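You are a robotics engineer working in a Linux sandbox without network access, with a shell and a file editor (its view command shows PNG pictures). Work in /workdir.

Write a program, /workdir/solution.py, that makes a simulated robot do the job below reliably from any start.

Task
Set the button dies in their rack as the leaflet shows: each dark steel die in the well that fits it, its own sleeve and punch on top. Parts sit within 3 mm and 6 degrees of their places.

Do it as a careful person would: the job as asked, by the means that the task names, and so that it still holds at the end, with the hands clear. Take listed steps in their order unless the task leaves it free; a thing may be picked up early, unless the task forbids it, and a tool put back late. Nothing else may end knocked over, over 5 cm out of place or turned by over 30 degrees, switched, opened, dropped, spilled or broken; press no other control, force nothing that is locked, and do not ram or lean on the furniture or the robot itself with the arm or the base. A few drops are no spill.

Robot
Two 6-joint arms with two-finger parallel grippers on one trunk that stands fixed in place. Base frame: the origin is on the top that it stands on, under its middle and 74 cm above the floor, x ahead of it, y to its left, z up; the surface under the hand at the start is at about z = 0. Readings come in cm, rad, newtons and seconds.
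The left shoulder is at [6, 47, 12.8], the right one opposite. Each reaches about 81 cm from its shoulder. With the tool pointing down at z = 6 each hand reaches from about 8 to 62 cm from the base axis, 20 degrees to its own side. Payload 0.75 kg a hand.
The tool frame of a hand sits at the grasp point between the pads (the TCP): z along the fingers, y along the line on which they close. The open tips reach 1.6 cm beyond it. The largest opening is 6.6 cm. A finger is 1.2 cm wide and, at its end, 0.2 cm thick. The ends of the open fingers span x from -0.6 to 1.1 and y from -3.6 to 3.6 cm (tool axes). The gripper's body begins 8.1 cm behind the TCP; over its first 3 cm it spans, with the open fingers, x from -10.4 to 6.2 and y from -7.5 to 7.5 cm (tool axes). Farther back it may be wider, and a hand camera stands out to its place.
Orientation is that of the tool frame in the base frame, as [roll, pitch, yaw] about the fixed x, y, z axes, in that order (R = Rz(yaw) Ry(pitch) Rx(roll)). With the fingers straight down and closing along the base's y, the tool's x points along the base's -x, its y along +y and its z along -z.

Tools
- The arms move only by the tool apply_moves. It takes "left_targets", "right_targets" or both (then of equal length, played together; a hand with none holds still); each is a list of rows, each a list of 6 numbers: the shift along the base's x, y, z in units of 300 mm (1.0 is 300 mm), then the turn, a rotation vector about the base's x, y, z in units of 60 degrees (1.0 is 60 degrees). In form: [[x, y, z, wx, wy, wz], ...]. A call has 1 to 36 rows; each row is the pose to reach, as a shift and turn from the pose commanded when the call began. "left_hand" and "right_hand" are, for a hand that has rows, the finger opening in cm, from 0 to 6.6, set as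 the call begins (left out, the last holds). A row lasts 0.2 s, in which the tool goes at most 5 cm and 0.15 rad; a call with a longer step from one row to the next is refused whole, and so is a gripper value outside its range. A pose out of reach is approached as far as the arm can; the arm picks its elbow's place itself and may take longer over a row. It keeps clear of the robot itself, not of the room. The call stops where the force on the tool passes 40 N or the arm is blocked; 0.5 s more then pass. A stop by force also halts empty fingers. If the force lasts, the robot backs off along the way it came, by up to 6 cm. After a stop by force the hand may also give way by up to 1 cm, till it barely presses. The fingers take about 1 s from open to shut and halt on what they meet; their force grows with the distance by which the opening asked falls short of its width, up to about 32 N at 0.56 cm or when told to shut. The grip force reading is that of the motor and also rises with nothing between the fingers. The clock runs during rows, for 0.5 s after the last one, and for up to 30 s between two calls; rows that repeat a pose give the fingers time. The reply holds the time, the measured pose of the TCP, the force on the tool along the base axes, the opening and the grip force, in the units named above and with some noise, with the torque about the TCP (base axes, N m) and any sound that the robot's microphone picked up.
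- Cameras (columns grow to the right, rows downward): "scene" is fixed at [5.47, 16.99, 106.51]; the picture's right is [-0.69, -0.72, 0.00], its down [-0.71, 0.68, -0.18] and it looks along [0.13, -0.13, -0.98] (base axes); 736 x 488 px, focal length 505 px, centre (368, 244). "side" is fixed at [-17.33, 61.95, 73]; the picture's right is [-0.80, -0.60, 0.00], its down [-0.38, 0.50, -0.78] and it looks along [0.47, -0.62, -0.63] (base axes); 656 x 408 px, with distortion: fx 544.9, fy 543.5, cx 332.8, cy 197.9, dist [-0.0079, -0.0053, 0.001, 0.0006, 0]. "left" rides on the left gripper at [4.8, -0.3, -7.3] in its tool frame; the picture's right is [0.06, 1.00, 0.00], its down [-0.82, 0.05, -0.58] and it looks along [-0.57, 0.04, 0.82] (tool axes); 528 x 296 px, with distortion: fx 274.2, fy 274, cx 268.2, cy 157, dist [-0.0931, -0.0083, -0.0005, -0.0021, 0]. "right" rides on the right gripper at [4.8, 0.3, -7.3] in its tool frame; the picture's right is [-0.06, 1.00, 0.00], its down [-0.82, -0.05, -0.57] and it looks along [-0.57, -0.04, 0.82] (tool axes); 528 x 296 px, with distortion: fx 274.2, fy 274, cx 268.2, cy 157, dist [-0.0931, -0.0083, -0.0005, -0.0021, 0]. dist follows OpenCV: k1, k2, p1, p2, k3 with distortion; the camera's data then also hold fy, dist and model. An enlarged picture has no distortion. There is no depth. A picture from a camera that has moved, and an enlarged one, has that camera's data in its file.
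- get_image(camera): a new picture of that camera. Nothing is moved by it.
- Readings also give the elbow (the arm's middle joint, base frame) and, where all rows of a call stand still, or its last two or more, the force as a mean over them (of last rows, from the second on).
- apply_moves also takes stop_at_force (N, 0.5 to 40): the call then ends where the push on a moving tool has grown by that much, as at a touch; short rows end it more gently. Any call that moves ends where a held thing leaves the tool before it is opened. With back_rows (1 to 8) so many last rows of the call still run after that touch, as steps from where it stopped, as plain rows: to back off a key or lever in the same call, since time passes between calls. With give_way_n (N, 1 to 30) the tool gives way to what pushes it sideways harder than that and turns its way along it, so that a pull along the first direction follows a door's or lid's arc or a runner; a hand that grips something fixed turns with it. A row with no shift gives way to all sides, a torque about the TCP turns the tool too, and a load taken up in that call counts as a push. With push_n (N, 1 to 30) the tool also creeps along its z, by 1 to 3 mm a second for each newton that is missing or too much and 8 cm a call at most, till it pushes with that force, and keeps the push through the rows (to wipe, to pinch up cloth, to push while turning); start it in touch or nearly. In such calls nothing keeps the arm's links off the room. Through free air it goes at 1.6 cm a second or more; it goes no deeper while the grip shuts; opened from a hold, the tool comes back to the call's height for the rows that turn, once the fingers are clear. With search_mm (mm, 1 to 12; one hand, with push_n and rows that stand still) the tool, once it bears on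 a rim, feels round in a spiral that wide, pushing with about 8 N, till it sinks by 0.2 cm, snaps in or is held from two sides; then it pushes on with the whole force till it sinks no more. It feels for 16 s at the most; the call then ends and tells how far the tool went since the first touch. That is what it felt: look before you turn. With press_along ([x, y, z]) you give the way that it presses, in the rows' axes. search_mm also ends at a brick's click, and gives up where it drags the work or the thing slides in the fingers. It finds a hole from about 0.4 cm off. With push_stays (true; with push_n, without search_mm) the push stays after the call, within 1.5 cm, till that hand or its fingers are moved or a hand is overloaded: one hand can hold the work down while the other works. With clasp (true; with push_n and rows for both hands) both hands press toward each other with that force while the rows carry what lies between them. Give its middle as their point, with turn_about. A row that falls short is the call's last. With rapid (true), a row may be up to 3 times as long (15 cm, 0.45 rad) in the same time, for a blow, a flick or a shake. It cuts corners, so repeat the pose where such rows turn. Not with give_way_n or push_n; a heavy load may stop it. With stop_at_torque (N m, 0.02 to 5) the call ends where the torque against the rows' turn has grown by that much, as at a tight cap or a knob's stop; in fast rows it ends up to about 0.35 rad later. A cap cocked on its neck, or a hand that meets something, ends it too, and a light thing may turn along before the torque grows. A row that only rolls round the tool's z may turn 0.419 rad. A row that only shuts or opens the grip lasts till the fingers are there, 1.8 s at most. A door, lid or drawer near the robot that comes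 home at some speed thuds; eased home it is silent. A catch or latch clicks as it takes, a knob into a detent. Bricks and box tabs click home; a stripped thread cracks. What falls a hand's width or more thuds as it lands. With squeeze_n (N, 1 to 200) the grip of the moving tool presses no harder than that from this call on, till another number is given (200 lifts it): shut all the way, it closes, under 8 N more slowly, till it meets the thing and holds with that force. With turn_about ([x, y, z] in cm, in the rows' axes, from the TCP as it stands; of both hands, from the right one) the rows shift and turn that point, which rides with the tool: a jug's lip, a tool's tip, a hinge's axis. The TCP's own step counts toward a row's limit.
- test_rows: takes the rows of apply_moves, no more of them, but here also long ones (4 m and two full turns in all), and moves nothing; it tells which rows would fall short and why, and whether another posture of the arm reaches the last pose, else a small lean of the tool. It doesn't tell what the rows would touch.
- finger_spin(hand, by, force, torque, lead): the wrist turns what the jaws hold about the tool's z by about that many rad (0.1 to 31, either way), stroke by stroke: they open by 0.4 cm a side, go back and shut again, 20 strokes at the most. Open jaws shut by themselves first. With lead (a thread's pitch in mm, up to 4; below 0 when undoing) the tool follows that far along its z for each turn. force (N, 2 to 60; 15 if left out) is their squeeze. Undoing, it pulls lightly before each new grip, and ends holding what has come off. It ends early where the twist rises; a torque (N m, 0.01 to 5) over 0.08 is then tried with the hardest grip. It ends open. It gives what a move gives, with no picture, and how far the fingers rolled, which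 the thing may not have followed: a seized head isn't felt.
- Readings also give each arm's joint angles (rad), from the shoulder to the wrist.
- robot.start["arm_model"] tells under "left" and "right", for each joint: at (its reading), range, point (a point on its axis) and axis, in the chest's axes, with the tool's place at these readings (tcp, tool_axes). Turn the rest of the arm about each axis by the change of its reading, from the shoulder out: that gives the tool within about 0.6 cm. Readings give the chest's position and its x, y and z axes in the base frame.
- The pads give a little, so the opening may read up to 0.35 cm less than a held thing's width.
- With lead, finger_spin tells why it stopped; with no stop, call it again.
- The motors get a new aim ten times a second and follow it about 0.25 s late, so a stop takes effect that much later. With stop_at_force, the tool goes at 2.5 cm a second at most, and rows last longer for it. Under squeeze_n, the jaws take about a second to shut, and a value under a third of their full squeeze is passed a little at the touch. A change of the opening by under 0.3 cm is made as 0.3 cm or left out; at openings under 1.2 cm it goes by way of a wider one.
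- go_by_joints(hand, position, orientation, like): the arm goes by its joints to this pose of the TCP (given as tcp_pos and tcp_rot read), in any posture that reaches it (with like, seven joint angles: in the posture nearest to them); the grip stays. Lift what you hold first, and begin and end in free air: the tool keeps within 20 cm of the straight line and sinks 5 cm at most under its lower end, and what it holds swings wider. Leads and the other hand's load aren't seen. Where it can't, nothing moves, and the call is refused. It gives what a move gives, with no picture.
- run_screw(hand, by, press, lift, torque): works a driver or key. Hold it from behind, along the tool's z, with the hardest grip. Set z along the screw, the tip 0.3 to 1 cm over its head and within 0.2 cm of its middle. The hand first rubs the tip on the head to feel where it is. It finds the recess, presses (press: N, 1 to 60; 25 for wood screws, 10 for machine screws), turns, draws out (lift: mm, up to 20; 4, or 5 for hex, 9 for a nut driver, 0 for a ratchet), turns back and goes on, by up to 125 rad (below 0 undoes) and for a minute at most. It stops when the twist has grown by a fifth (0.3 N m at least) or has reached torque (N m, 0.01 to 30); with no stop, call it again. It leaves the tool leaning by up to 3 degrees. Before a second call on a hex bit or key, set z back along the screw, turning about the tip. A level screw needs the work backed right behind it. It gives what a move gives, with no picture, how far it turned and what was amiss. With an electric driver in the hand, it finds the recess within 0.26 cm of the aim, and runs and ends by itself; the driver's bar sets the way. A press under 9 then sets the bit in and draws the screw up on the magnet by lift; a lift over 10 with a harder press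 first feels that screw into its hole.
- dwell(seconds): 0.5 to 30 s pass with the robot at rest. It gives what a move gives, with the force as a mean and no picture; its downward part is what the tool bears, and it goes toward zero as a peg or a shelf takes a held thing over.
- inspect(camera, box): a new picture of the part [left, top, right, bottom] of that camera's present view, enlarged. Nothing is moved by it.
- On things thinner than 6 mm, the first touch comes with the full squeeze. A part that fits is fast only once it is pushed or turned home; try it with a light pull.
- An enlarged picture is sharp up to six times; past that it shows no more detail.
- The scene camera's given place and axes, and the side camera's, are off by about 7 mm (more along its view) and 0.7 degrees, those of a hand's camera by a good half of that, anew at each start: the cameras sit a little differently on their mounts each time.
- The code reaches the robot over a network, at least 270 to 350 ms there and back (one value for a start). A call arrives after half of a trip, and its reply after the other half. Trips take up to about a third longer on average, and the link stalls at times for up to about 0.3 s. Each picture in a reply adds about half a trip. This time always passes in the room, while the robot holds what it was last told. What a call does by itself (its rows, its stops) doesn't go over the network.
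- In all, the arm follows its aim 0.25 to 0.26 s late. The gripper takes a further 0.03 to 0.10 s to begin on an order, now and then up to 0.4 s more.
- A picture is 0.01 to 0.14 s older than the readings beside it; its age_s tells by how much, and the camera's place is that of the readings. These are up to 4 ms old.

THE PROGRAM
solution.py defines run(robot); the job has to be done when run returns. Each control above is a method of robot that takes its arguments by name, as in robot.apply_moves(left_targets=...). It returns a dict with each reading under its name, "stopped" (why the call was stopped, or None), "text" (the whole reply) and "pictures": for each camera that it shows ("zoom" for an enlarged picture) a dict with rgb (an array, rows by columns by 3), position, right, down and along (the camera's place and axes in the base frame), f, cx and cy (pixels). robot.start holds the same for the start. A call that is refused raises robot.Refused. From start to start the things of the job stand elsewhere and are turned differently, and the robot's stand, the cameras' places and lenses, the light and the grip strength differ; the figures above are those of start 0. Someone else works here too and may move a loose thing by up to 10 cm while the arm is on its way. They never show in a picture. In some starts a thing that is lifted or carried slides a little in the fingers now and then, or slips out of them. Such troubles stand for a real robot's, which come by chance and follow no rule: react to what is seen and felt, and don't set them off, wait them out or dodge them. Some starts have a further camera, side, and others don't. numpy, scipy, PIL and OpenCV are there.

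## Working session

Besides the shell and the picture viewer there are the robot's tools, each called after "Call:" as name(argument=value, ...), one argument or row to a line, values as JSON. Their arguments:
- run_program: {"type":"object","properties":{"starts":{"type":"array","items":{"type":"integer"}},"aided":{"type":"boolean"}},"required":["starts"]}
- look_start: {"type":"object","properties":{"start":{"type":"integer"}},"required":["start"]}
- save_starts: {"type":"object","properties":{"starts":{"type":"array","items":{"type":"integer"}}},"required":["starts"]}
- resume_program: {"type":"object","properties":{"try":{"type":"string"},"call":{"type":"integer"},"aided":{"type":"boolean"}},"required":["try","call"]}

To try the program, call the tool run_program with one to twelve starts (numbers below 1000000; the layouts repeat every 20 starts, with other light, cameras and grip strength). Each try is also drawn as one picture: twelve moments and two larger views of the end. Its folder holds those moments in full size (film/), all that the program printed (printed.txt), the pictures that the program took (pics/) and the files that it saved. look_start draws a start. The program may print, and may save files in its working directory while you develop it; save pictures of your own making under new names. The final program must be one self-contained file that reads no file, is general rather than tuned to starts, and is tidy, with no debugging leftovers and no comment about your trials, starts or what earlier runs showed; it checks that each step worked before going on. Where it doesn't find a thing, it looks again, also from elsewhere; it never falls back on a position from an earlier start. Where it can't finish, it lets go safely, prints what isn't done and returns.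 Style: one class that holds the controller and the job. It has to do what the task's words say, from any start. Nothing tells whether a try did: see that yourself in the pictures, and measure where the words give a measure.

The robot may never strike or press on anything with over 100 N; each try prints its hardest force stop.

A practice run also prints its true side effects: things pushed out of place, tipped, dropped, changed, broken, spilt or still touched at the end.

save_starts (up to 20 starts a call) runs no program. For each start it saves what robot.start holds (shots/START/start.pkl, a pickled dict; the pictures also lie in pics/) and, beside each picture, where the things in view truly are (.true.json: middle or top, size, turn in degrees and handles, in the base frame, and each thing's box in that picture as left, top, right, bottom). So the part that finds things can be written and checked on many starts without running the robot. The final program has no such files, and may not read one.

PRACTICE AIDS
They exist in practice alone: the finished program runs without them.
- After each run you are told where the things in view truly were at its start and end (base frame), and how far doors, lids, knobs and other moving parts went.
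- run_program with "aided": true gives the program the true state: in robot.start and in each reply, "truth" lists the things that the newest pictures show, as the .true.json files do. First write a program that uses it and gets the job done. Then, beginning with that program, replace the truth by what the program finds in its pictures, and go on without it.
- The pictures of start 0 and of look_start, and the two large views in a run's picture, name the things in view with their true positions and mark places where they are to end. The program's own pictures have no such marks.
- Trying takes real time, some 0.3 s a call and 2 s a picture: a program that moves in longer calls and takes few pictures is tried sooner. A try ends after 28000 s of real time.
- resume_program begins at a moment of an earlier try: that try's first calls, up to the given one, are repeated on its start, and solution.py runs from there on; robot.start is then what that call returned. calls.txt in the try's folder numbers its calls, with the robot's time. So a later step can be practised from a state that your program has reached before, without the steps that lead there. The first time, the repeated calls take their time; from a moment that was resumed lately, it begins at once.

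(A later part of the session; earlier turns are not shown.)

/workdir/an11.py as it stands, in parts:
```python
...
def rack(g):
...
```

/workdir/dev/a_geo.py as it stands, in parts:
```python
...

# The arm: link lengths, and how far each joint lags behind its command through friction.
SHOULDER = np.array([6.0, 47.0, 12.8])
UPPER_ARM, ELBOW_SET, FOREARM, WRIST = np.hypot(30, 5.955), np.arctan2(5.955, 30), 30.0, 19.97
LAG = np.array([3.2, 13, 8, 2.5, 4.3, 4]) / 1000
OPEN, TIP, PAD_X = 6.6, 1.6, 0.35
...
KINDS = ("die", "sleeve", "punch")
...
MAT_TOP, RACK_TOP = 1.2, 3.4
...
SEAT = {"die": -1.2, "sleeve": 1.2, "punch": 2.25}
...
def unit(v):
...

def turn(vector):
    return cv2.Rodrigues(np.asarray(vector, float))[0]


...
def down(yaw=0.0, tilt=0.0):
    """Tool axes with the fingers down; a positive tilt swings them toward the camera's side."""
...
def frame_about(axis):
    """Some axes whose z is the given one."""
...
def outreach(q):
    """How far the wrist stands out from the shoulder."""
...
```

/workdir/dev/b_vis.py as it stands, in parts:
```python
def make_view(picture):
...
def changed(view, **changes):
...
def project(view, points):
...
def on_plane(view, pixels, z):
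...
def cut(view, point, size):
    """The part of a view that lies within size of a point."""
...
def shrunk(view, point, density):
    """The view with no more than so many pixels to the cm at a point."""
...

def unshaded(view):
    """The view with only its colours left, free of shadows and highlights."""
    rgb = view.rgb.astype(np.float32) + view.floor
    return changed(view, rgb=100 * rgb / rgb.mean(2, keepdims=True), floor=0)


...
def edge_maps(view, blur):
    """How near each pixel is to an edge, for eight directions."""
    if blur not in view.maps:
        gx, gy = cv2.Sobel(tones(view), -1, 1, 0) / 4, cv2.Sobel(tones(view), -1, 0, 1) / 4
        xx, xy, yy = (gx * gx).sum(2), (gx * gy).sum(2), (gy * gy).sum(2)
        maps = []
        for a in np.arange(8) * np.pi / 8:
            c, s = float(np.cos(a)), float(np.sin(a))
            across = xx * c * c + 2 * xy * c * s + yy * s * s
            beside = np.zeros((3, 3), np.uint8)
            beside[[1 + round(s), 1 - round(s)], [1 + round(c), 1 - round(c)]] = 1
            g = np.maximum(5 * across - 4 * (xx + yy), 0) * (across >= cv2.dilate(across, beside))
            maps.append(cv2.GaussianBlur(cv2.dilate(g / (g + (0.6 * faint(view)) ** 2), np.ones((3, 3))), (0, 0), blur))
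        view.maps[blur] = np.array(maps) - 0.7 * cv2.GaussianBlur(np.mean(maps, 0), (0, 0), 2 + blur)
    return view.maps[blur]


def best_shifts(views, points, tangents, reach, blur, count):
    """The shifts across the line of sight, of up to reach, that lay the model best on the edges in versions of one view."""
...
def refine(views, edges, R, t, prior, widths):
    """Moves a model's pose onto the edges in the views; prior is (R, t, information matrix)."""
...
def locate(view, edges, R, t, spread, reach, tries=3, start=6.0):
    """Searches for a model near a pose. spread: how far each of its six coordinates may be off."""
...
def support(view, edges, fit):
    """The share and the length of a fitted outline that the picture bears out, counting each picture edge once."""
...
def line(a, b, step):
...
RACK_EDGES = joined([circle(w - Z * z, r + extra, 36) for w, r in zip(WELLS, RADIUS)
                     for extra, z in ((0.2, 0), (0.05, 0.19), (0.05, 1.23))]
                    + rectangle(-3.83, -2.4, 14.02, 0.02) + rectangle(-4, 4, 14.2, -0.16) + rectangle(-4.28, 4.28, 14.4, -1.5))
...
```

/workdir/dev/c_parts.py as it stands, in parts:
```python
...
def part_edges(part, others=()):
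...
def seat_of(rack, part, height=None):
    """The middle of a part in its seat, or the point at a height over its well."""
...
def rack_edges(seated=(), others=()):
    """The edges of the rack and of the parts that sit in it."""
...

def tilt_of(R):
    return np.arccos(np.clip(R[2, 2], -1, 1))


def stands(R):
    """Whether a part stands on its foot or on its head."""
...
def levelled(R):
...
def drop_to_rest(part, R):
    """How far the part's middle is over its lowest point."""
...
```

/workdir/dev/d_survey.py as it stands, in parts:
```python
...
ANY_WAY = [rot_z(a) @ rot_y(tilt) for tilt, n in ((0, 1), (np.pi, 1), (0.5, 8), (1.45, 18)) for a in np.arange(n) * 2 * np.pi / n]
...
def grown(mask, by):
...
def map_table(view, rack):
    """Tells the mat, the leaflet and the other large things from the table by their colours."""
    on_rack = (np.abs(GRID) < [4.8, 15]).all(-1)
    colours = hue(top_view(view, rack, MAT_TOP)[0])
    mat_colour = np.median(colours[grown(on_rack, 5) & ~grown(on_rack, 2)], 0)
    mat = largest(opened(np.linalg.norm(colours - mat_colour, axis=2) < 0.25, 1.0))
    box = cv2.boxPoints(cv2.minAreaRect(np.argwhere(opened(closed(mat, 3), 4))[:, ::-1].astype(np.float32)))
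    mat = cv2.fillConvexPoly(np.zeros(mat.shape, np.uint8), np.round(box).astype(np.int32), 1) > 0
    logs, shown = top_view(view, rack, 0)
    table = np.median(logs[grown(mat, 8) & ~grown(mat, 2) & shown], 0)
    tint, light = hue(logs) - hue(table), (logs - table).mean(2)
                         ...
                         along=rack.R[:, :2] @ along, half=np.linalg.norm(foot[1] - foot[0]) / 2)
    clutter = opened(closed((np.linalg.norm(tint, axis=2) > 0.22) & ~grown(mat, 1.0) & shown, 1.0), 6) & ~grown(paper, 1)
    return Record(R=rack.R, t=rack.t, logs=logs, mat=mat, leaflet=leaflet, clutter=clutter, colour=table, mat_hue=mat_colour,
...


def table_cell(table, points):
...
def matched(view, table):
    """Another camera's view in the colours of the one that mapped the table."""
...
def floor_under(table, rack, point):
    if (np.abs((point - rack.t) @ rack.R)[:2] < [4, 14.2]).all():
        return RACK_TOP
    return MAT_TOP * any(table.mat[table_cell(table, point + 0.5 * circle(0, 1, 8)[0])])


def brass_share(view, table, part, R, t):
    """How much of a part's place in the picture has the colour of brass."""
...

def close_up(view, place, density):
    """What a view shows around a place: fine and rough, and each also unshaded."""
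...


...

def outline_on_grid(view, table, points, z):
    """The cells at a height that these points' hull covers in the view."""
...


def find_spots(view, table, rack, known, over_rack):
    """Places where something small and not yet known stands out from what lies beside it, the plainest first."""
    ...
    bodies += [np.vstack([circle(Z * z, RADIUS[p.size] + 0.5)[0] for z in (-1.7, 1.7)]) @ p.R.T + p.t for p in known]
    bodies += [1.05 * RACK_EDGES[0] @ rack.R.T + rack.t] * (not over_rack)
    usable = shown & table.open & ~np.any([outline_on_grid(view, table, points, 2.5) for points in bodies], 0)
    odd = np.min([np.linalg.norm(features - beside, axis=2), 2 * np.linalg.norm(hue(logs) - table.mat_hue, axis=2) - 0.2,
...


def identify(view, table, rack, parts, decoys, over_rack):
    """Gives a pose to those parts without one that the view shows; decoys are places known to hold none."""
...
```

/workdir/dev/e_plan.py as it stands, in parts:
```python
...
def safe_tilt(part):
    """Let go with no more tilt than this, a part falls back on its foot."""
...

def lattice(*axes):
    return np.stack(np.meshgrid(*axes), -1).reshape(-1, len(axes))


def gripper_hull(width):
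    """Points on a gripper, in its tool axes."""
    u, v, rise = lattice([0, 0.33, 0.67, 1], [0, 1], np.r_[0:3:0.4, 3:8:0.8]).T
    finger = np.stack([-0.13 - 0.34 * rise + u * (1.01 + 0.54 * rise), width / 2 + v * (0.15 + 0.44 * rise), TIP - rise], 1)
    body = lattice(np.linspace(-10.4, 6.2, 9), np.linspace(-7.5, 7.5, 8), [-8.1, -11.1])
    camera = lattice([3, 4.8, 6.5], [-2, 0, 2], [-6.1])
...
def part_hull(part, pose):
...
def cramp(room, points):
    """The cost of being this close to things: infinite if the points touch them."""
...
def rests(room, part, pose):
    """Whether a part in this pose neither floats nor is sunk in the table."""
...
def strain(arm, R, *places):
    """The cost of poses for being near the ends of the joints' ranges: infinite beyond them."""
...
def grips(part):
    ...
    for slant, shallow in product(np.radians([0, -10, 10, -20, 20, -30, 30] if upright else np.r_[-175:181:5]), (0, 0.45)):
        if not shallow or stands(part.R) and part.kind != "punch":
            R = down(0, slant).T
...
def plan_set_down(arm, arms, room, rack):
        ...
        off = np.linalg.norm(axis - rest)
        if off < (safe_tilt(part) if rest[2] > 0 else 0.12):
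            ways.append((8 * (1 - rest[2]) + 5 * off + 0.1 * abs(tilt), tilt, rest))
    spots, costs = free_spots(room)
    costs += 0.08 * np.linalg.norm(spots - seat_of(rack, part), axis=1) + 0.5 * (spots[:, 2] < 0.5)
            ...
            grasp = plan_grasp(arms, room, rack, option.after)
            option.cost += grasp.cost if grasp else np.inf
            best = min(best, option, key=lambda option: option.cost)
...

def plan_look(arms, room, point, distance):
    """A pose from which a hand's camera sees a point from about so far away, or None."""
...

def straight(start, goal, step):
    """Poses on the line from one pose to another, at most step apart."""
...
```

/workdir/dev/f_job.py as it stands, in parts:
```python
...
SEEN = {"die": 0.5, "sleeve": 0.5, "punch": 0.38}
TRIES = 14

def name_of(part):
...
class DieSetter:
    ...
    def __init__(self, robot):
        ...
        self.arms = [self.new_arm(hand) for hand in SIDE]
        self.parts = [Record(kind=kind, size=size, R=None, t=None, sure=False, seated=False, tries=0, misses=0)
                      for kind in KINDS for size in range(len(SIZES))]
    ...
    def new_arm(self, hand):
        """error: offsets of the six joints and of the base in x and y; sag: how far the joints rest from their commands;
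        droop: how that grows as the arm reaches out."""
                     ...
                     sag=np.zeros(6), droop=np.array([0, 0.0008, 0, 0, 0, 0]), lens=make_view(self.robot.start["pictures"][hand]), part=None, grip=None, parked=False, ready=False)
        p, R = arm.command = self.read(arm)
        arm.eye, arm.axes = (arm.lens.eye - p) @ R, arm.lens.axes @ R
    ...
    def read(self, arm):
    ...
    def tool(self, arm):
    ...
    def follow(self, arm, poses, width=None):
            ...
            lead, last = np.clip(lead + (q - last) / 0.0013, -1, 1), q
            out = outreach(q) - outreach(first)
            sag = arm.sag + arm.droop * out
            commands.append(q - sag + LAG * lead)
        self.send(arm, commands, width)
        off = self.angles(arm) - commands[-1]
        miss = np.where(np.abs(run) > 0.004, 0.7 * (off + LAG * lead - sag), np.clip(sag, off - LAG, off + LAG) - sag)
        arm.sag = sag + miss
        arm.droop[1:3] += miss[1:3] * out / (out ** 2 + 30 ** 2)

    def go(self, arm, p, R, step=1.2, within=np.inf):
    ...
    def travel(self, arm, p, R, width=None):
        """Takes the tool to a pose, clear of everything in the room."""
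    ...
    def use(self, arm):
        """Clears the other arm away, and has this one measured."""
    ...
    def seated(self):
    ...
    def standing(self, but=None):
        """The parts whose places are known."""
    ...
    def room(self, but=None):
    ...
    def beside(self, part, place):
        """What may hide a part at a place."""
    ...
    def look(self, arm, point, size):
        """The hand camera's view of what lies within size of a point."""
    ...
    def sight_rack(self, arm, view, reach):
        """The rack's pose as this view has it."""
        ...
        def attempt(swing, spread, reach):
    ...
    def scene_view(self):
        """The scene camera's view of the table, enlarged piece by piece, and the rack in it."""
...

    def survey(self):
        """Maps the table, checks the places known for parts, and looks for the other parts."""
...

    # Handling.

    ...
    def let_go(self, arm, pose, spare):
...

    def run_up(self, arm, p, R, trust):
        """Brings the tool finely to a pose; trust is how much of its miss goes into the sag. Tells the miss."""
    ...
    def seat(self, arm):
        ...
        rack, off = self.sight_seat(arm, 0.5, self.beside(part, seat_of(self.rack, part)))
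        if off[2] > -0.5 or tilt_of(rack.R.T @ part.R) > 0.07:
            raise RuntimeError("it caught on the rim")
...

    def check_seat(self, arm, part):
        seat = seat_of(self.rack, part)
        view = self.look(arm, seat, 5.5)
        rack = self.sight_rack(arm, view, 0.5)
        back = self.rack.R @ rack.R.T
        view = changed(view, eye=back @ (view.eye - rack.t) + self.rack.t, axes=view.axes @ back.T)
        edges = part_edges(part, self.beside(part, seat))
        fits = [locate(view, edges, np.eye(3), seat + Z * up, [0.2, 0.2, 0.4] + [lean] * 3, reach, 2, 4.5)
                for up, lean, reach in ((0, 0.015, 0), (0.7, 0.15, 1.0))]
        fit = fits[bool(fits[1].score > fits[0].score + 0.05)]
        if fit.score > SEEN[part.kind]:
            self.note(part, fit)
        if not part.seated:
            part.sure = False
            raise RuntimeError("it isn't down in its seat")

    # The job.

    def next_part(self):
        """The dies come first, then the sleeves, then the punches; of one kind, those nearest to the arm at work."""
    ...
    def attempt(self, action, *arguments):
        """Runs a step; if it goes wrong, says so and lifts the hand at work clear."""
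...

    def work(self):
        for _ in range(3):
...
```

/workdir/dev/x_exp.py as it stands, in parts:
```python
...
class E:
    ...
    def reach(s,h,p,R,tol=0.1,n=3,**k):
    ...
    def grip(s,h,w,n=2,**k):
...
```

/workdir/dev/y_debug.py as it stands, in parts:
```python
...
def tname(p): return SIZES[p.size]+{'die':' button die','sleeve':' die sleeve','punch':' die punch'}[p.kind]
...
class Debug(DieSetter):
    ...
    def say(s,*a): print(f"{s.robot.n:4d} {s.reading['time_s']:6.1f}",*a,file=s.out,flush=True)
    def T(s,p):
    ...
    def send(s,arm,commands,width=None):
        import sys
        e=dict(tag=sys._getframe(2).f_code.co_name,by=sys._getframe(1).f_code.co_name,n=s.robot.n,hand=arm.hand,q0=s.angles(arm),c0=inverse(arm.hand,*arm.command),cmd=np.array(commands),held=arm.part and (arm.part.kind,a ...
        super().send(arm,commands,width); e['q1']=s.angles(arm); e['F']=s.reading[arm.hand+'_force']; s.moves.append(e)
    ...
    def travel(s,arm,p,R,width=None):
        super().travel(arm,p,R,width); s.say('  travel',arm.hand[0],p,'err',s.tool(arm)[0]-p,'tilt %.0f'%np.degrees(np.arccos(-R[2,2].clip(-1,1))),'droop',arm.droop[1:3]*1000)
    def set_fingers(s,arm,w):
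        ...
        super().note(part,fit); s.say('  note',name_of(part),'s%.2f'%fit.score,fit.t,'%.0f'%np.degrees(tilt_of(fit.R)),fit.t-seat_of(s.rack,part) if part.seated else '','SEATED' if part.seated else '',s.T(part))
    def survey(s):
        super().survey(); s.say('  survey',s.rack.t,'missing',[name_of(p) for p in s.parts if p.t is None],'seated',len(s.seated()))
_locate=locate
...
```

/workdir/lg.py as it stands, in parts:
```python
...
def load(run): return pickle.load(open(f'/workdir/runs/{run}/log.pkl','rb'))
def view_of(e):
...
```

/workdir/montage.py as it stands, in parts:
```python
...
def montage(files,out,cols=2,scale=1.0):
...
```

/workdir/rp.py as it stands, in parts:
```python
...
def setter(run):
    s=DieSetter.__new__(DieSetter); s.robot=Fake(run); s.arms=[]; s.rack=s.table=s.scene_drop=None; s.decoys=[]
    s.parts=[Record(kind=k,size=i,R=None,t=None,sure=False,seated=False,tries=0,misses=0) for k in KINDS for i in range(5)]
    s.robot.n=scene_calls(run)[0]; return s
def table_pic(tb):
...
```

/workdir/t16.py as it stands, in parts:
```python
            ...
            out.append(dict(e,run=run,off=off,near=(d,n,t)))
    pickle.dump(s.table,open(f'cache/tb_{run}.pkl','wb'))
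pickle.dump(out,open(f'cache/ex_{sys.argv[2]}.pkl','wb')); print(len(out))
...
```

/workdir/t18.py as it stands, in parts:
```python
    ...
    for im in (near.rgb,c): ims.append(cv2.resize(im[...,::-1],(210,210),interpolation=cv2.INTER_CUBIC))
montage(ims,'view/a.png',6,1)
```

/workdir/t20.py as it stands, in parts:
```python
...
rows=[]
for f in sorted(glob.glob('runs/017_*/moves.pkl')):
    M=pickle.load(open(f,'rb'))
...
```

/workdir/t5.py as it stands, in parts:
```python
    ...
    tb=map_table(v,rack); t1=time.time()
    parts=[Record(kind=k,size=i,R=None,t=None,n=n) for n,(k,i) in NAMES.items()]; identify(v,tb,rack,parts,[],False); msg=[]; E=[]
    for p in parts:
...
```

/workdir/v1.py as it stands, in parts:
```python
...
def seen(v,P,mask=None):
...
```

```bash
cd /workdir; cp -r dev dev_bak1; rm -f dev/r[1-6].py dev/x_exp.py
python3 - <<'EOF'
import re
def sub(f,a,b,n=1):
    s=open(f).read(); assert s.count(a)>=1,(f,a); assert n==0 or s.count(a)==n,(f,a,s.count(a)); open(f,'w').write(s.replace(a,b))
def between(f,a,b,new):
    s=open(f).read(); i=s.index(a); j=s.index(b,i) if b else len(s); open(f,'w').write(s[:i]+new+s[j:])
A,B,C,D,E,F=['dev/'+n for n in('a_geo.py','b_vis.py','c_parts.py','d_survey.py','e_plan.py','f_job.py')]
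sub(A,"# The arm: link lengths, and how far each joint lags behind its command through friction.","# The arm: link lengths, how far each joint lags behind its command through friction, and how far it droops per cm of reach.")
sub(A,"LAG = np.array([3.2, 13, 8, 2.5, 4.3, 4]) / 1000","LAG, DROOP = np.array([[3.2, 13, 8, 2.5, 4.3, 4], [0, 1, 0, 0, 0, 0]]) / 1000")
sub(B,"""            maps.append(cv2.GaussianBlur(""","""            g *= view.mask is None or ~view.mask
            maps.append(cv2.GaussianBlur(""")
sub(B,"def unshaded(view):",'''def aligned(view, seen, true):
    """The view, moved so that a thing which it has in one pose comes to its true one."""
    back = true.R @ seen.R.T
    return changed(view, eye=back @ (view.eye - seen.t) + true.t, axes=view.axes @ back.T)


def unshaded(view):''')
sub(C,"def tilt_of(R):",'''def without_rack(view, rack, seated):
    """The view with the edges of the rack and of the parts in it masked, so that they don't pass for another part's."""
    points, tangents = rack_edges(seated)(view, rack.R, rack.t)
    mask = np.zeros(view.rgb.shape[:2], np.uint8)
    for point, tangent in zip(points, tangents):
        ends = np.round(project(view, [point - 0.22 * tangent, point + 0.22 * tangent])).astype(int).tolist()
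        cv2.line(mask, *ends, 1, max(2, round(0.12 * view.f / np.linalg.norm(point - view.eye))))
    return changed(view, mask=(mask > 0) | (view.mask is not None and view.mask))


def near_rack(rack, point, margin):
    return (np.abs((point - rack.t) @ rack.R)[:2] < [4 + margin, 14.2 + margin]).all()


def tilt_of(R):''')
sub(D,"> 0.22) & ~grown(mat, 1.0) & shown, 1.0)","> 0.22) & ~grown(mat, 1.0), 1.0)")
sub(D,"    if (np.abs((point - rack.t) @ rack.R)[:2] < [4, 14.2]).all():\n","    if near_rack(rack, point, 0):\n")
between(D,"def close_up","def outline_on_grid",'''def close_up(view, place, density, lift=0.0):
    """What a view shows around a place, fine and rough and each also unshaded; lift is how far things there lie over the floor."""
    fine = shrunk(cut(view, place, 5.5), place, density)
    rough = shrunk(fine, place, 9)
    return Record(place=place, lift=lift, fine=[fine, unshaded(fine)], rough=[rough, unshaded(rough)])


def fit_part(spot, table, rack, part, poses, others, polish=0):
    """The best of these poses for a part in a close-up."""
    edges, view = part_edges(part, others), spot.fine[0]

    def grounded(R, t):
        return on_plane(view, project(view, t), floor_under(table, rack, t) + spot.lift + drop_to_rest(part, R))

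    def settle(R, t):
        prior = (R, grounded(R, t), np.diag(np.array([2, 2, 0.5] + [0.01 if stands(R) else 0.3] * 3) ** -2.0))
        fit = refine(spot.fine, edges, *prior[:2], prior, (3, 2, 1.5))
        fit = refine([view], edges, fit.R, fit.t, prior, (1, 1))
        brass = brass_share(view, table, part, fit.R, fit.t)
        fit.score, length = support(view, edges, fit) if (brass > 0.15 if part.kind == "sleeve" else brass < 0.25) else (0, 0)
        fit.evidence = (fit.score + 0.7 * support(spot.fine[1], edges, fit)[0] - TB) * length * (1 + stands(R) * (0.1 + 0.3 * R[2, 2]))
        return fit
    guesses = []
    for R in (R for R in poses if part.kind != "sleeve" or R[2, 2] > -0.5):
        t = grounded(R, spot.place)
        points, tangents = edges(spot.rough[0], R, t)
        if len(points) >= 8:
            guesses += [(score + stands(R), R, t + shift) for shift, score in zip(*best_shifts(spot.rough, points, tangents, 2.4, 0.8, 2))]
    fits = [Record(R=np.eye(3), t=spot.place, score=0.0, evidence=0.0)]
    fits += [settle(R, t) for _, R, t in sorted(guesses, key=lambda g: -g[0])[:14]]
    for _ in range(polish):
        for fit in sorted(fits, key=lambda fit: -fit.evidence)[:2]:
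            fits += [settle(levelled(fit.R), fit.t + by * axis) for axis in view.axes[:2] for by in (-0.6, -0.3, 0.3, 0.6)]
            fits += [settle(turn(by * axis) @ fit.R, fit.t) for axis in frame_about(fit.R[:, 2]).T[:2] for by in (-0.25, 0.25)]
    return max(fits, key=lambda fit: fit.evidence)


TB = 0.45


''')
sub(D,"def find_spots(view, table, rack, known, over_rack):","def find_spots(view, table, rack, known):")
sub(D,"    bodies += [1.05 * RACK_EDGES[0] @ rack.R.T + rack.t] * (not over_rack)\n","    bodies += [1.05 * RACK_EDGES[0] @ rack.R.T + rack.t]\n")
between(D,"def identify",None,'''def identify(view, table, rack, parts, decoys, eager):
    """Gives a pose to those parts without one that the view shows; decoys are places known to hold none.
    If eager, it goes on to faint traces and to the rack's top."""
    view = without_rack(view, rack, [part for part in parts if part.seated])
    for kinds, poses, least in ((KINDS[:2], ANY_WAY[:1], 0.6), (KINDS, ANY_WAY, 0.48), (KINDS, ANY_WAY, 0.36))[:2 + eager]:
        known = [part for part in parts if part.t is not None]
        wanted = [part for part in parts if part.t is None and part.kind in kinds]
        spots = [spot for spot in find_spots(view, table, rack, known) if away(spot, decoys)][:len(parts) - len(known) + 3]
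        spots += list(lattice([-4, 0, 4], np.linspace(-14, 14, 8), [1.5]) @ rack.R.T + rack.t) if least < 0.4 else []
        if not wanted or not spots:
            continue
        spots, loose = [close_up(view, spot, 18) for spot in spots], [part for part in known if not part.seated]
        fits = [[fit_part(spot, table, rack, part, poses, loose) for spot in spots] for part in wanted]
        gain = np.array([[fit.evidence * (fit.score > least and away(fit.t, decoys)) for fit in row] for row in fits])
        for i, j in sorted(zip(*linear_sum_assignment(gain, maximize=True)), key=lambda pair: -gain[pair]):
            part, fit = wanted[i], fits[i][j]
            if gain[i, j] > 0.8 * gain[:, j].max() > 0 and away(fit.t, [other.t for other in loose]):
                part.R, part.t, part.sure = levelled(fit.R), fit.t, tilt_of(fit.R) < 0.1 and least > 0.4
                loose.append(part)
''')
sub(A,"def turn(vector):",'''def lattice(*axes):
    return np.stack(np.meshgrid(*axes), -1).reshape(-1, len(axes))


def away(point, places):
    return all(np.linalg.norm((point - place)[:2]) > 2.1 for place in places)


def turn(vector):''')
sub(E,'''def lattice(*axes):
    return np.stack(np.meshgrid(*axes), -1).reshape(-1, len(axes))


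''','')
sub(E,'if not shallow or stands(part.R) and part.kind != "punch":','if not shallow or stands(part.R):')
sub(E,'''        if off < (safe_tilt(part) if rest[2] > 0 else 0.12):
            ways.append((8 * (1 - rest[2]) + 5 * off + 0.1 * abs(tilt), tilt, rest))
''','''        unsafe = off > (safe_tilt(part) if rest[2] > 0 else 0.12)
        ways.append((8 * (1 - rest[2]) + 5 * off + 0.1 * abs(tilt) + 40 * unsafe, tilt, rest))
''')
sub(E,"grasp.cost if grasp else np.inf","grasp.cost if grasp else 100")
between(E,"def plan_look","def straight",'''def plan_look(arms, room, point, distance, unlike=None):
    """A pose from which a hand's camera sees a point from about so far away, unlike an earlier one if given, or None."""
    best, hull = Record(cost=np.inf), gripper_hull(OPEN)
    for arm, tilt, yaw, back in product(arms, (0, 0.3, -0.3, 0.55), np.arange(12) * np.pi / 6, (1, 1.3)):
        R = down(yaw, tilt)
        sight = R @ unit(Z - 0.45 * X)
        p = point - R @ arm.eye - sight * distance * back
        cost = strain(arm, R, p) + abs(tilt - 0.3) + back + 0.5 * arm.parked + (10 * max(sight @ unlike.sight - 0.8, 0) if unlike else 0)
        if cost < best.cost and (cost := cost + 2 * cramp(room, hull @ R.T + p)) < best.cost:
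            best = Record(cost=cost, arm=arm, p=p, R=R, sight=sight)
    return best if best.cost < np.inf else None


''')
sub(F,"TRIES = 14","TRIES = 24")
sub(F,"sure=False, seated=False, tries=0, misses=0)","sure=False, seated=False, tries=0, misses=0, searches=0)")
between(F,'        """error: offsets','        p, R = arm.command','''        """error: offsets of the six joints and of the base in x and y; sag: how far the joints rest from their commands."""
        arm = Record(hand=hand, error=np.zeros(8), doubt=np.diag(np.r_[np.radians([0.9, 0.5, 0.6, 2, 2, 2]), 1.5, 1.5] ** 2),
                     sag=np.zeros(6), lens=make_view(self.robot.start["pictures"][hand]), part=None, grip=None, parked=False, ready=False)
''')
sub(F,'''            out = outreach(q) - outreach(first)
            sag = arm.sag + arm.droop * out
''','''            sag = arm.sag + DROOP * (outreach(q) - outreach(first))
''')
sub(F,'''        miss = np.where(np.abs(run) > 0.004, 0.7 * (off + LAG * lead - sag), np.clip(sag, off - LAG, off + LAG) - sag)
        arm.sag = sag + miss
        arm.droop[1:3] += miss[1:3] * out / (out ** 2 + 30 ** 2)
''','''        arm.sag = np.where(np.abs(run) > 0.004, 0.3 * sag + 0.7 * (off + LAG * lead), np.clip(sag, off - LAG, off + LAG))
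''')
between(F,"    def survey(self)","    # Handling.",'''    def survey(self, eager=True):
        """Maps the table, checks the places known for loose parts, and looks for the other parts."""
        view, self.rack = self.scene_view()
        self.table = map_table(view, self.rack)
        for part in self.standing():
            if part.seated:
                part.t = seat_of(self.rack, part)
            elif not self.shows(view, part, 1.0):
                part.t = None
        identify(view, self.table, self.rack, self.parts, self.decoys, eager)
        return view

    def shows(self, view, part, reach):
        """Whether a view has a part within reach of its known place."""
        near, edges = shrunk(cut(view, part.t, 5.5), part.t, 18), part_edges(part, self.beside(part, part.t))
        fit = locate(near, edges, part.R, part.t, [0.3, 0.3, 0.1, 0.01, 0.01, 0.01], reach, 2, 3)
        return support(near, edges, fit)[0] > SEEN[part.kind]

    def search(self, part):
        """Looks for a part with the scene camera, and then from above the table with the hands' cameras."""
        part.searches += 1
        eager = part.searches % 3 > 0
        self.survey(eager)
        for x, y in product((-10, 10), (0, -20, 20, -40, 40)):
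            point = np.r_[self.rack.t[:2] + [x, y], 0]
            if part.t is None and (pose := plan_look(self.arms, self.room(), point, 27)):
                self.travel(self.use(pose.arm), pose.p, pose.R, OPEN)
                identify(matched(self.look(pose.arm, point, 30), self.table), self.table, self.rack, self.parts, self.decoys, False)
        if part.t is None:
            part.tries += 3
            self.decoys = [] if eager else self.decoys
            raise RuntimeError("it isn't to be seen")

    def examine(self, part):
        """Looks closely at a part's place, from two sides if need be, to learn what lies there and how."""
        pose = None
        for _ in range(2):
            if pose := plan_look(self.arms, self.room(), part.t, 15, pose):
                self.travel(self.use(pose.arm), pose.p, pose.R, OPEN)
                found, fit = self.recognise(pose.arm, part)
                if fit.score > SEEN[found.kind] and rests(self.room(part), found, fit):
                    part.R, part.t, part.sure = found.R, found.t, False
                    return self.note(found, fit)
        self.decoys.append(part.t)
        for other in self.parts:
            if not other.seated and other.kind == part.kind:
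                other.t = None
        raise RuntimeError("it isn't where it was")

    def recognise(self, arm, part):
        """The part that the hand's camera shows at this one's place, and its pose."""
        view, others = matched(self.look(arm, part.t, 7), self.table), self.beside(part, part.t)
        if near_rack(self.rack, part.t, 2):
            view = without_rack(aligned(view, self.sight_rack(arm, view, 1.5), self.rack), self.rack, self.seated())
        spots = [close_up(view, part.t, 24)]
        if near_rack(self.rack, part.t, 0.5):
            spots = [close_up(view, np.r_[part.t[:2], RACK_TOP + 1.5 + lift], 24, lift) for lift in (-1.2, 0, 1.2, 2.3, 3.6)]
        rivals = [other for other in self.parts if not other.seated and (other.kind == part.kind or other.t is None or not other.sure)]
        ranking = [(0, rival, spot) for rival, spot in product(rivals, spots)]
        for count, polish in ((len(ranking), 0), (4, 2)):
            ranking = [(fit_part(spot, self.table, self.rack, rival, ANY_WAY, others, polish), rival, spot) for _, rival, spot in ranking[:count]]
            ranking.sort(key=lambda r: -r[0].evidence * (1.15 if r[1] is part else 0.8 if r[1].sure and r[1].t is not None else 1))
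        return ranking[0][1], ranking[0][0]

    def note(self, part, fit):
        """Takes a part's pose from a close look."""
        seat = seat_of(self.rack, part)
        due = all(other.seated for other in self.parts if other.size == part.size and SEAT[other.kind] < SEAT[part.kind])
        part.seated = due and (np.abs(fit.t - seat) < [0.35, 0.35, 0.55]).all() and tilt_of(fit.R) < 0.1
        part.R, part.t, part.sure = (np.eye(3), seat, True) if part.seated else (levelled(fit.R), fit.t, True)

''')
sub(F,"    def run_up(self, arm, p, R, trust):",'''    def set_free(self, arm):
        """Lowers the held part onto whatever lies under it, and lets go."""
        (p, R), room = self.tool(arm), self.room(arm.part)
        points = np.vstack([gripper_hull(OPEN), part_hull(arm.part, arm.grip)]) @ R.T + p
        p = p - Z * max((points[:, 2] - room.widened[table_cell(room.table, points)][:, 1]).min(), 0)
        self.go(arm, p, R)
        self.let_go(arm, Record(R=R @ arm.grip.R, t=p + R @ arm.grip.t), 0.8)

    def run_up(self, arm, p, R, trust):''')
sub(F,"if off[2] > -0.5 or","if off[2] > -0.45 or")
between(F,"    def check_seat","    # The job.",'''    def check_seat(self, arm, part):
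        """Looks whether a part that was let go has sunk into its seat or sticks over it."""
        seat = seat_of(self.rack, part)
        view, edges = self.look(arm, seat, 5.5), part_edges(part, self.beside(part, seat))
        view = aligned(view, self.sight_rack(arm, view, 0.5), self.rack)
        home = locate(view, edges, np.eye(3), seat, np.repeat([0.06, 0.012], 3), 0, 1, 3)
        stuck = locate(view, edges, np.eye(3), seat + 0.7 * Z, [0.2, 0.2, 0.4, 0.15, 0.15, 0.15], 1.0, 2, 4.5)
        fit = stuck if stuck.score > home.score + 0.15 else home
        if fit.score > SEEN[part.kind]:
            self.note(part, fit)
        if not part.seated:
            part.sure = False
            raise RuntimeError("it isn't down in its seat")

''')
between(F,"    def work(self)",None,'''    def set_parts(self):
        while part := self.next_part():
            part.tries += 1
            self.attempt(self.step, part)
        for arm, release in product(self.arms, (self.put_down, self.set_free)):
            if arm.part:
                self.attempt(release, arm)

    def check_rack(self):
        """Marks for a close look the top part of each well that the scene camera doesn't show in its seat."""
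        view = self.survey(False)
        for part in {part.size: part for part in self.seated()}.values():
            part.seated = part.sure = self.shows(view, part, 0.4)

    def work(self):
        self.set_parts()
        self.attempt(self.check_rack)
        self.set_parts()
        for arm in self.arms:
            self.attempt(self.park, arm)
        left = [name_of(part) for part in self.parts if not part.seated]
        print("Not in the rack: " + ", ".join(left) if left else "All dies, sleeves and punches are in the rack.")
''')
G='dev/y_debug.py'
sub(G,",droop=arm.droop.copy()","")
sub(G,",'droop',arm.droop[1:3]*1000","")
sub(G,"""    def survey(s):
        super().survey(); s.say('  survey',s.rack.t,'missing',[name_of(p) for p in s.parts if p.t is None],'seated',len(s.seated()))""",
"""    def survey(s,eager=True):
        v=super().survey(eager); s.say('  survey',eager,s.rack.t,'missing',[name_of(p) for p in s.parts if p.t is None],'seated',len(s.seated())); return v
    def recognise(s,arm,part):
        p,f=super().recognise(arm,part); s.log[-1]['found']=(p.kind,p.size,f); s.say('  recognise',name_of(p),'s%.2f e%.1f'%(f.score,f.evidence),f.t,'%.0f'%np.degrees(tilt_of(f.R)),s.T(p)); return p,f""")
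sub('rp.py',"tries=0,misses=0)","tries=0,misses=0,searches=0)")
sub('t5.py',"t=None,n=n)","t=None,n=n,seated=False)")
sub('t5.py',"parts,[],False)","parts,[],True)")
sub('t5.py',"ims=[];","import os; TB=float(os.environ.get('TB',TB)); ims=[];")
EOF
./mk.sh; (TB=0.45 python3 t5.py 0 > o0.txt 2>&1 &) ; TB=0.45 timeout 570 python3 t5.py 1 > o1.txt 2>&1; cat o0.txt o1.txt
```

```text
1501 ../solution.py
42 t45 maxerr 0.09 die1  sleeve1 
46 t54 maxerr 0.38 die0  die1  sleeve1 
48 t41 maxerr 0.16 sleeve1  punch1 
51 t31 maxerr 0.25 punch2 
54 t43 maxerr 0.45 sleeve4  punch3 
20 t33 maxerr 0.20 punch3 
22 t43 maxerr 0.13 die1  sleeve1 
24 t31 maxerr 0.23 punch0  punch3 
26 t52 maxerr 0.30 die0  die1  sleeve1 
29 t29 maxerr 0.29 WRONG punch0 d0.3 tilt63/77 
30 t29 maxerr 0.17
32 t38 maxerr 0.27 sleeve0  punch3 
34 t36 maxerr 0.18 sleeve4  punch3 
36 t27 maxerr 0.30 punch3 
44 t30 maxerr 0.32 punch0  punch3 
47 t47 maxerr 0.16 die2  sleeve1 
49 t33 maxerr 0.15 punch0 
52 t40 maxerr 0.13 sleeve0  punch3 
56 t49 maxerr 0.33 punch3 
21 t38 maxerr 0.16 die1 
23 t36 maxerr 0.24 die1 
25 t30 maxerr 0.19 punch3 
28 t38 maxerr 0.11 sleeve1  punch1 
27 t44 maxerr 0.12 die2  sleeve1 
31 t28 maxerr 0.19 punch2 
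33 t35 maxerr 0.64 die2  punch1 
35 t31 maxerr 0.23 punch4 
37 t27 maxerr 0.13
39 t33 maxerr 0.17 sleeve1 
```

```bash
cd /workdir; cat > t21.py <<'EOF'
from rp import *
cv2.setNumThreads(1)
ims=[]
for run in sorted(p.split('/')[-1] for p in glob.glob('runs/017_*')):
    s=setter(run); view,s.rack=s.scene_view(); s.table=map_table(view,s.rack); pickle.dump(s.table,open(f'cache/tb_{run}.pkl','wb'))
    im=table_pic(s.table); cv2.putText(im,run[-3:],(5,25),0,.9,(0,255,255),2); ims.append(im)
montage(ims,'view/a.png',3,0.75)
EOF
cat > t17.py <<'EOF'
from rp import *
import os; TB=float(os.environ.get('TB',TB))
cv2.setNumThreads(1)
E=[e for e in pickle.load(open('cache/ex_a.pkl','rb')) if e['tag']=='examine'][int(sys.argv[1])::2]
for e in E:
    s=setter(e['run']); s.table=pickle.load(open(f"cache/tb_{e['run']}.pkl",'rb')); s.rack=e['rack']; s.parts=e['parts']; t0=time.time()
    part=min((p for p in s.parts if p.t is not None and not p.seated),key=lambda p:np.linalg.norm(p.t-e['point']))
    s.look=lambda *a:view_of(e); d,n,t=e['near']
    try: p,f=s.recognise(Record(part=None),part)
    except RuntimeError as x: print(e['run'][-3:],e['n'],x); continue
    ok=tname(p.kind,p.size)==n
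    print(e['run'][-3:],e['n'],'%4.1f'%d,'%-17s'%n,'%3d'%t['tilt'],'|','OK ' if ok else '-- ','%-13s'%name_of(p),'s%.2f e%.1f'%(f.score,f.evidence),f.t-e['off']-t['centre'],'%.0f'%np.degrees(tilt_of(f.R)),'R' if near_rack(s.rack,part.t,.5) else '','rests' if rests(s.room(part),p,f) else 'FLOATS','%.0fs'%(time.time()-t0),flush=True)
EOF
python3 t21.py; (python3 t17.py 0 > o0.txt 2>&1 &) ; timeout 500 python3 t17.py 1 > o1.txt 2>&1; sleep 20; cat o0.txt o1.txt | sort
```

```text
100 201  6.6 small die sleeve    0 | OK  small sleeve  s0.00 e0.0 [-6.26 -2.06  0.1 ] 0  rests 4s
100 300  0.2 large die punch    90 | OK  large punch   s0.65 e5.4 [ 0.16 -0.06 -0.02] 90  rests 4s
100 304  0.4 large die punch    90 | OK  large punch   s0.58 e4.2 [ 0.21 -0.09  0.07] 91  rests 4s
101 149  0.1 small button die   90 | OK  small die     s0.80 e10.0 [0.54 0.45 0.09] 90  rests 1s
101 400  0.1 tiny die punch      0 | OK  tiny punch    s0.72 e3.6 [ 0.06 -0.04  0.2 ] 0 R rests 7s
101 406  2.1 small button die    0 | --  small punch   s0.73 e3.1 [0.02 4.54 3.33] 180 R rests 7s
101 410  0.5 small button die    0 | --  giant punch   s0.51 e3.1 [0.72 0.95 3.44] 74 R rests 10s
101 420  0.1 small die sleeve    0 | --  tiny punch    s0.54 e0.8 [0.03 0.02 0.02] 72 R rests 9s
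101 431  0.2 small button die    0 | --  giant punch   s0.55 e3.7 [ 0.23 -0.3  -0.81] 0 R rests 9s
101 441  0.1 small button die    0 | --  tiny punch    s0.00 e0.0 [ 0.13 -0.02 -0.2 ] 0 R rests 8s
102 104  0.3 small button die   90 | OK  small die     s0.86 e11.3 [-0.27  0.19  0.2 ] 89  rests 3s
102 140  0.3 small die sleeve   90 | OK  small sleeve  s0.80 e12.0 [ 0.07 -0.1   0.06] 91  rests 6s
103 371  0.1 giant button die    0 | --  giant punch   s0.85 e6.1 [0.08 0.12 3.26] 5 R rests 7s
103 376  3.8 giant button die    0 | --  tiny punch    s0.70 e1.3 [-3.15  0.26 -0.7 ] 87 R rests 8s
103 383  3.3 giant button die    0 | --  giant punch   s0.79 e5.7 [-0.08  0.07  3.34] 0 R rests 8s
103 422  0.1 tiny button die     0 | --  giant punch   s0.43 e2.8 [-0.79  1.19  4.53] 96 R rests 8s
103 427  1.5 tiny button die     0 | --  tiny punch    s0.73 e3.0 [0.03 0.01 4.5 ] 0 R rests 8s
103 437  0.2 tiny button die     0 | --  giant punch   s0.46 e3.7 [-1.83  1.36  2.51] 96 R rests 8s
103 441  2.5 tiny button die     0 | --  tiny punch    s0.75 e6.8 [-0.04 -0.04  3.28] 0 R rests 8s
103 97  0.2 small button die   75 | OK  small die     s0.68 e8.7 [-0.05 -0.01 -0.01] 76  rests 3s
104 302  0.1 tiny die punch     92 | OK  tiny punch    s0.75 e4.8 [ 0.15  0.12 -0.11] 94  rests 4s
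104 359  0.3 large die punch    77 | OK  large punch   s0.75 e8.5 [-0.48  0.25 -0.01] 76  rests 3s
105 332  0.1 large die punch    90 | OK  large punch   s0.65 e5.7 [ 0.01  0.06 -0.06] 90  rests 1s
106 109  8.5 medium die punch    0 | --  tiny die      s0.38 e0.2 [ 8.09 -1.3   1.27] 180 R rests 15s
106 113  8.1 medium die punch    0 | --  small die     s0.36 e1.1 [ 6.19 -1.09  2.62] 83 R rests 15s
106 127  8.4 medium die punch    0 | --  tiny die      s0.33 e0.5 [ 6.34 -0.9   4.02] 82 R rests 14s
106 141  7.1 medium die punch    0 | --  giant die     s0.42 e4.1 [5.74 4.81 2.04] 91 R rests 14s
106 155 11.0 medium die punch    0 | --  tiny die      s0.41 e0.1 [ 7.65 -6.75  3.5 ] 180 R FLOATS 12s
106 159 10.1 medium die punch    0 | --  tiny die      s0.41 e0.2 [ 7.66 -6.03  2.33] 180 R rests 12s
106 24  0.6 tiny button die    90 | OK  tiny die      s0.61 e6.4 [ 0.24  0.11 -0.02] 91  rests 8s
106 339  9.3 giant die punch     0 | OK  giant punch   s0.32 e0.6 [12.04 -2.84  0.6 ] 74  rests 5s
106 40  0.1 small button die   72 | OK  small die     s0.71 e10.4 [0.18 0.07 0.04] 72  rests 7s
106 44  0.1 small button die   72 | OK  small die     s0.69 e10.0 [0.2  0.07 0.16] 72  rests 7s
106 48  0.2 small button die   72 | OK  small die     s0.70 e10.0 [0.19 0.09 0.08] 72  rests 7s
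106 52  0.2 small button die   72 | OK  small die     s0.70 e9.8 [0.2  0.11 0.18] 72  rests 7s
106 56  0.2 small button die   72 | OK  small die     s0.72 e10.5 [0.17 0.09 0.06] 72  rests 7s
106 72  9.3 medium die sleeve   0 | --  tiny die      s0.42 e2.1 [ 4.02 -9.3  -1.24] 95  FLOATS 7s
106 86 11.6 medium die sleeve   0 | --  tiny die      s0.44 e2.8 [ 2.63 -8.89 -1.43] 93  FLOATS 8s
107 194  0.3 small die sleeve   90 | OK  small sleeve  s0.66 e9.7 [-0.35 -0.05 -0.03] 90  rests 3s
107 41  0.3 medium button die  90 | OK  medium die    s0.68 e7.3 [-0.6   0.02 -0.01] 91  rests 7s
108 156  0.3 small die sleeve   90 | OK  small sleeve  s0.74 e10.7 [ 0.52 -0.08  0.09] 88  rests 6s
108 337  0.1 small die punch    90 | OK  small punch   s0.85 e8.5 [ 0.1  -0.21  0.08] 90  rests 3s
108 425  1.1 tiny die punch    180 | OK  tiny punch    s0.79 e11.2 [ 0.07 -0.01 -0.06] 179 R rests 8s
109 294  0.1 tiny die punch     77 | OK  tiny punch    s0.87 e6.4 [-0.    0.23 -0.06] 77  rests 3s
111 30  5.7 medium die punch   77 | --  medium die    s0.42 e2.4 [0.43 1.51 1.79] 72  rests 7s
111 316  0.3 medium die punch   77 | OK  medium punch  s0.77 e9.3 [ 0.24 -0.28  0.04] 77  rests 4s
112 189  0.1 tiny die sleeve    90 | OK  tiny sleeve   s0.66 e7.0 [-0.02 -0.03  0.01] 88  rests 5s
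112 345  0.1 large die punch    90 | OK  large punch   s0.65 e6.1 [0.26 0.13 0.08] 89  rests 3s
t10 361  0.2 tiny die sleeve    90 | OK  tiny sleeve   s0.70 e8.5 [-0.08  0.02 -0.03] 88  rests 2s
t10 363  0.1 tiny die sleeve    90 | OK  tiny sleeve   s0.70 e8.4 [-0.04  0.02 -0.15] 89  rests 1s
t10 365  0.0 tiny die sleeve    90 | OK  tiny sleeve   s0.70 e8.5 [-0.06  0.03 -0.09] 93  rests 2s
t10 43  0.2 tiny button die    90 | OK  tiny die      s0.70 e8.4 [-0.09  0.04  0.11] 90  rests 7s
```

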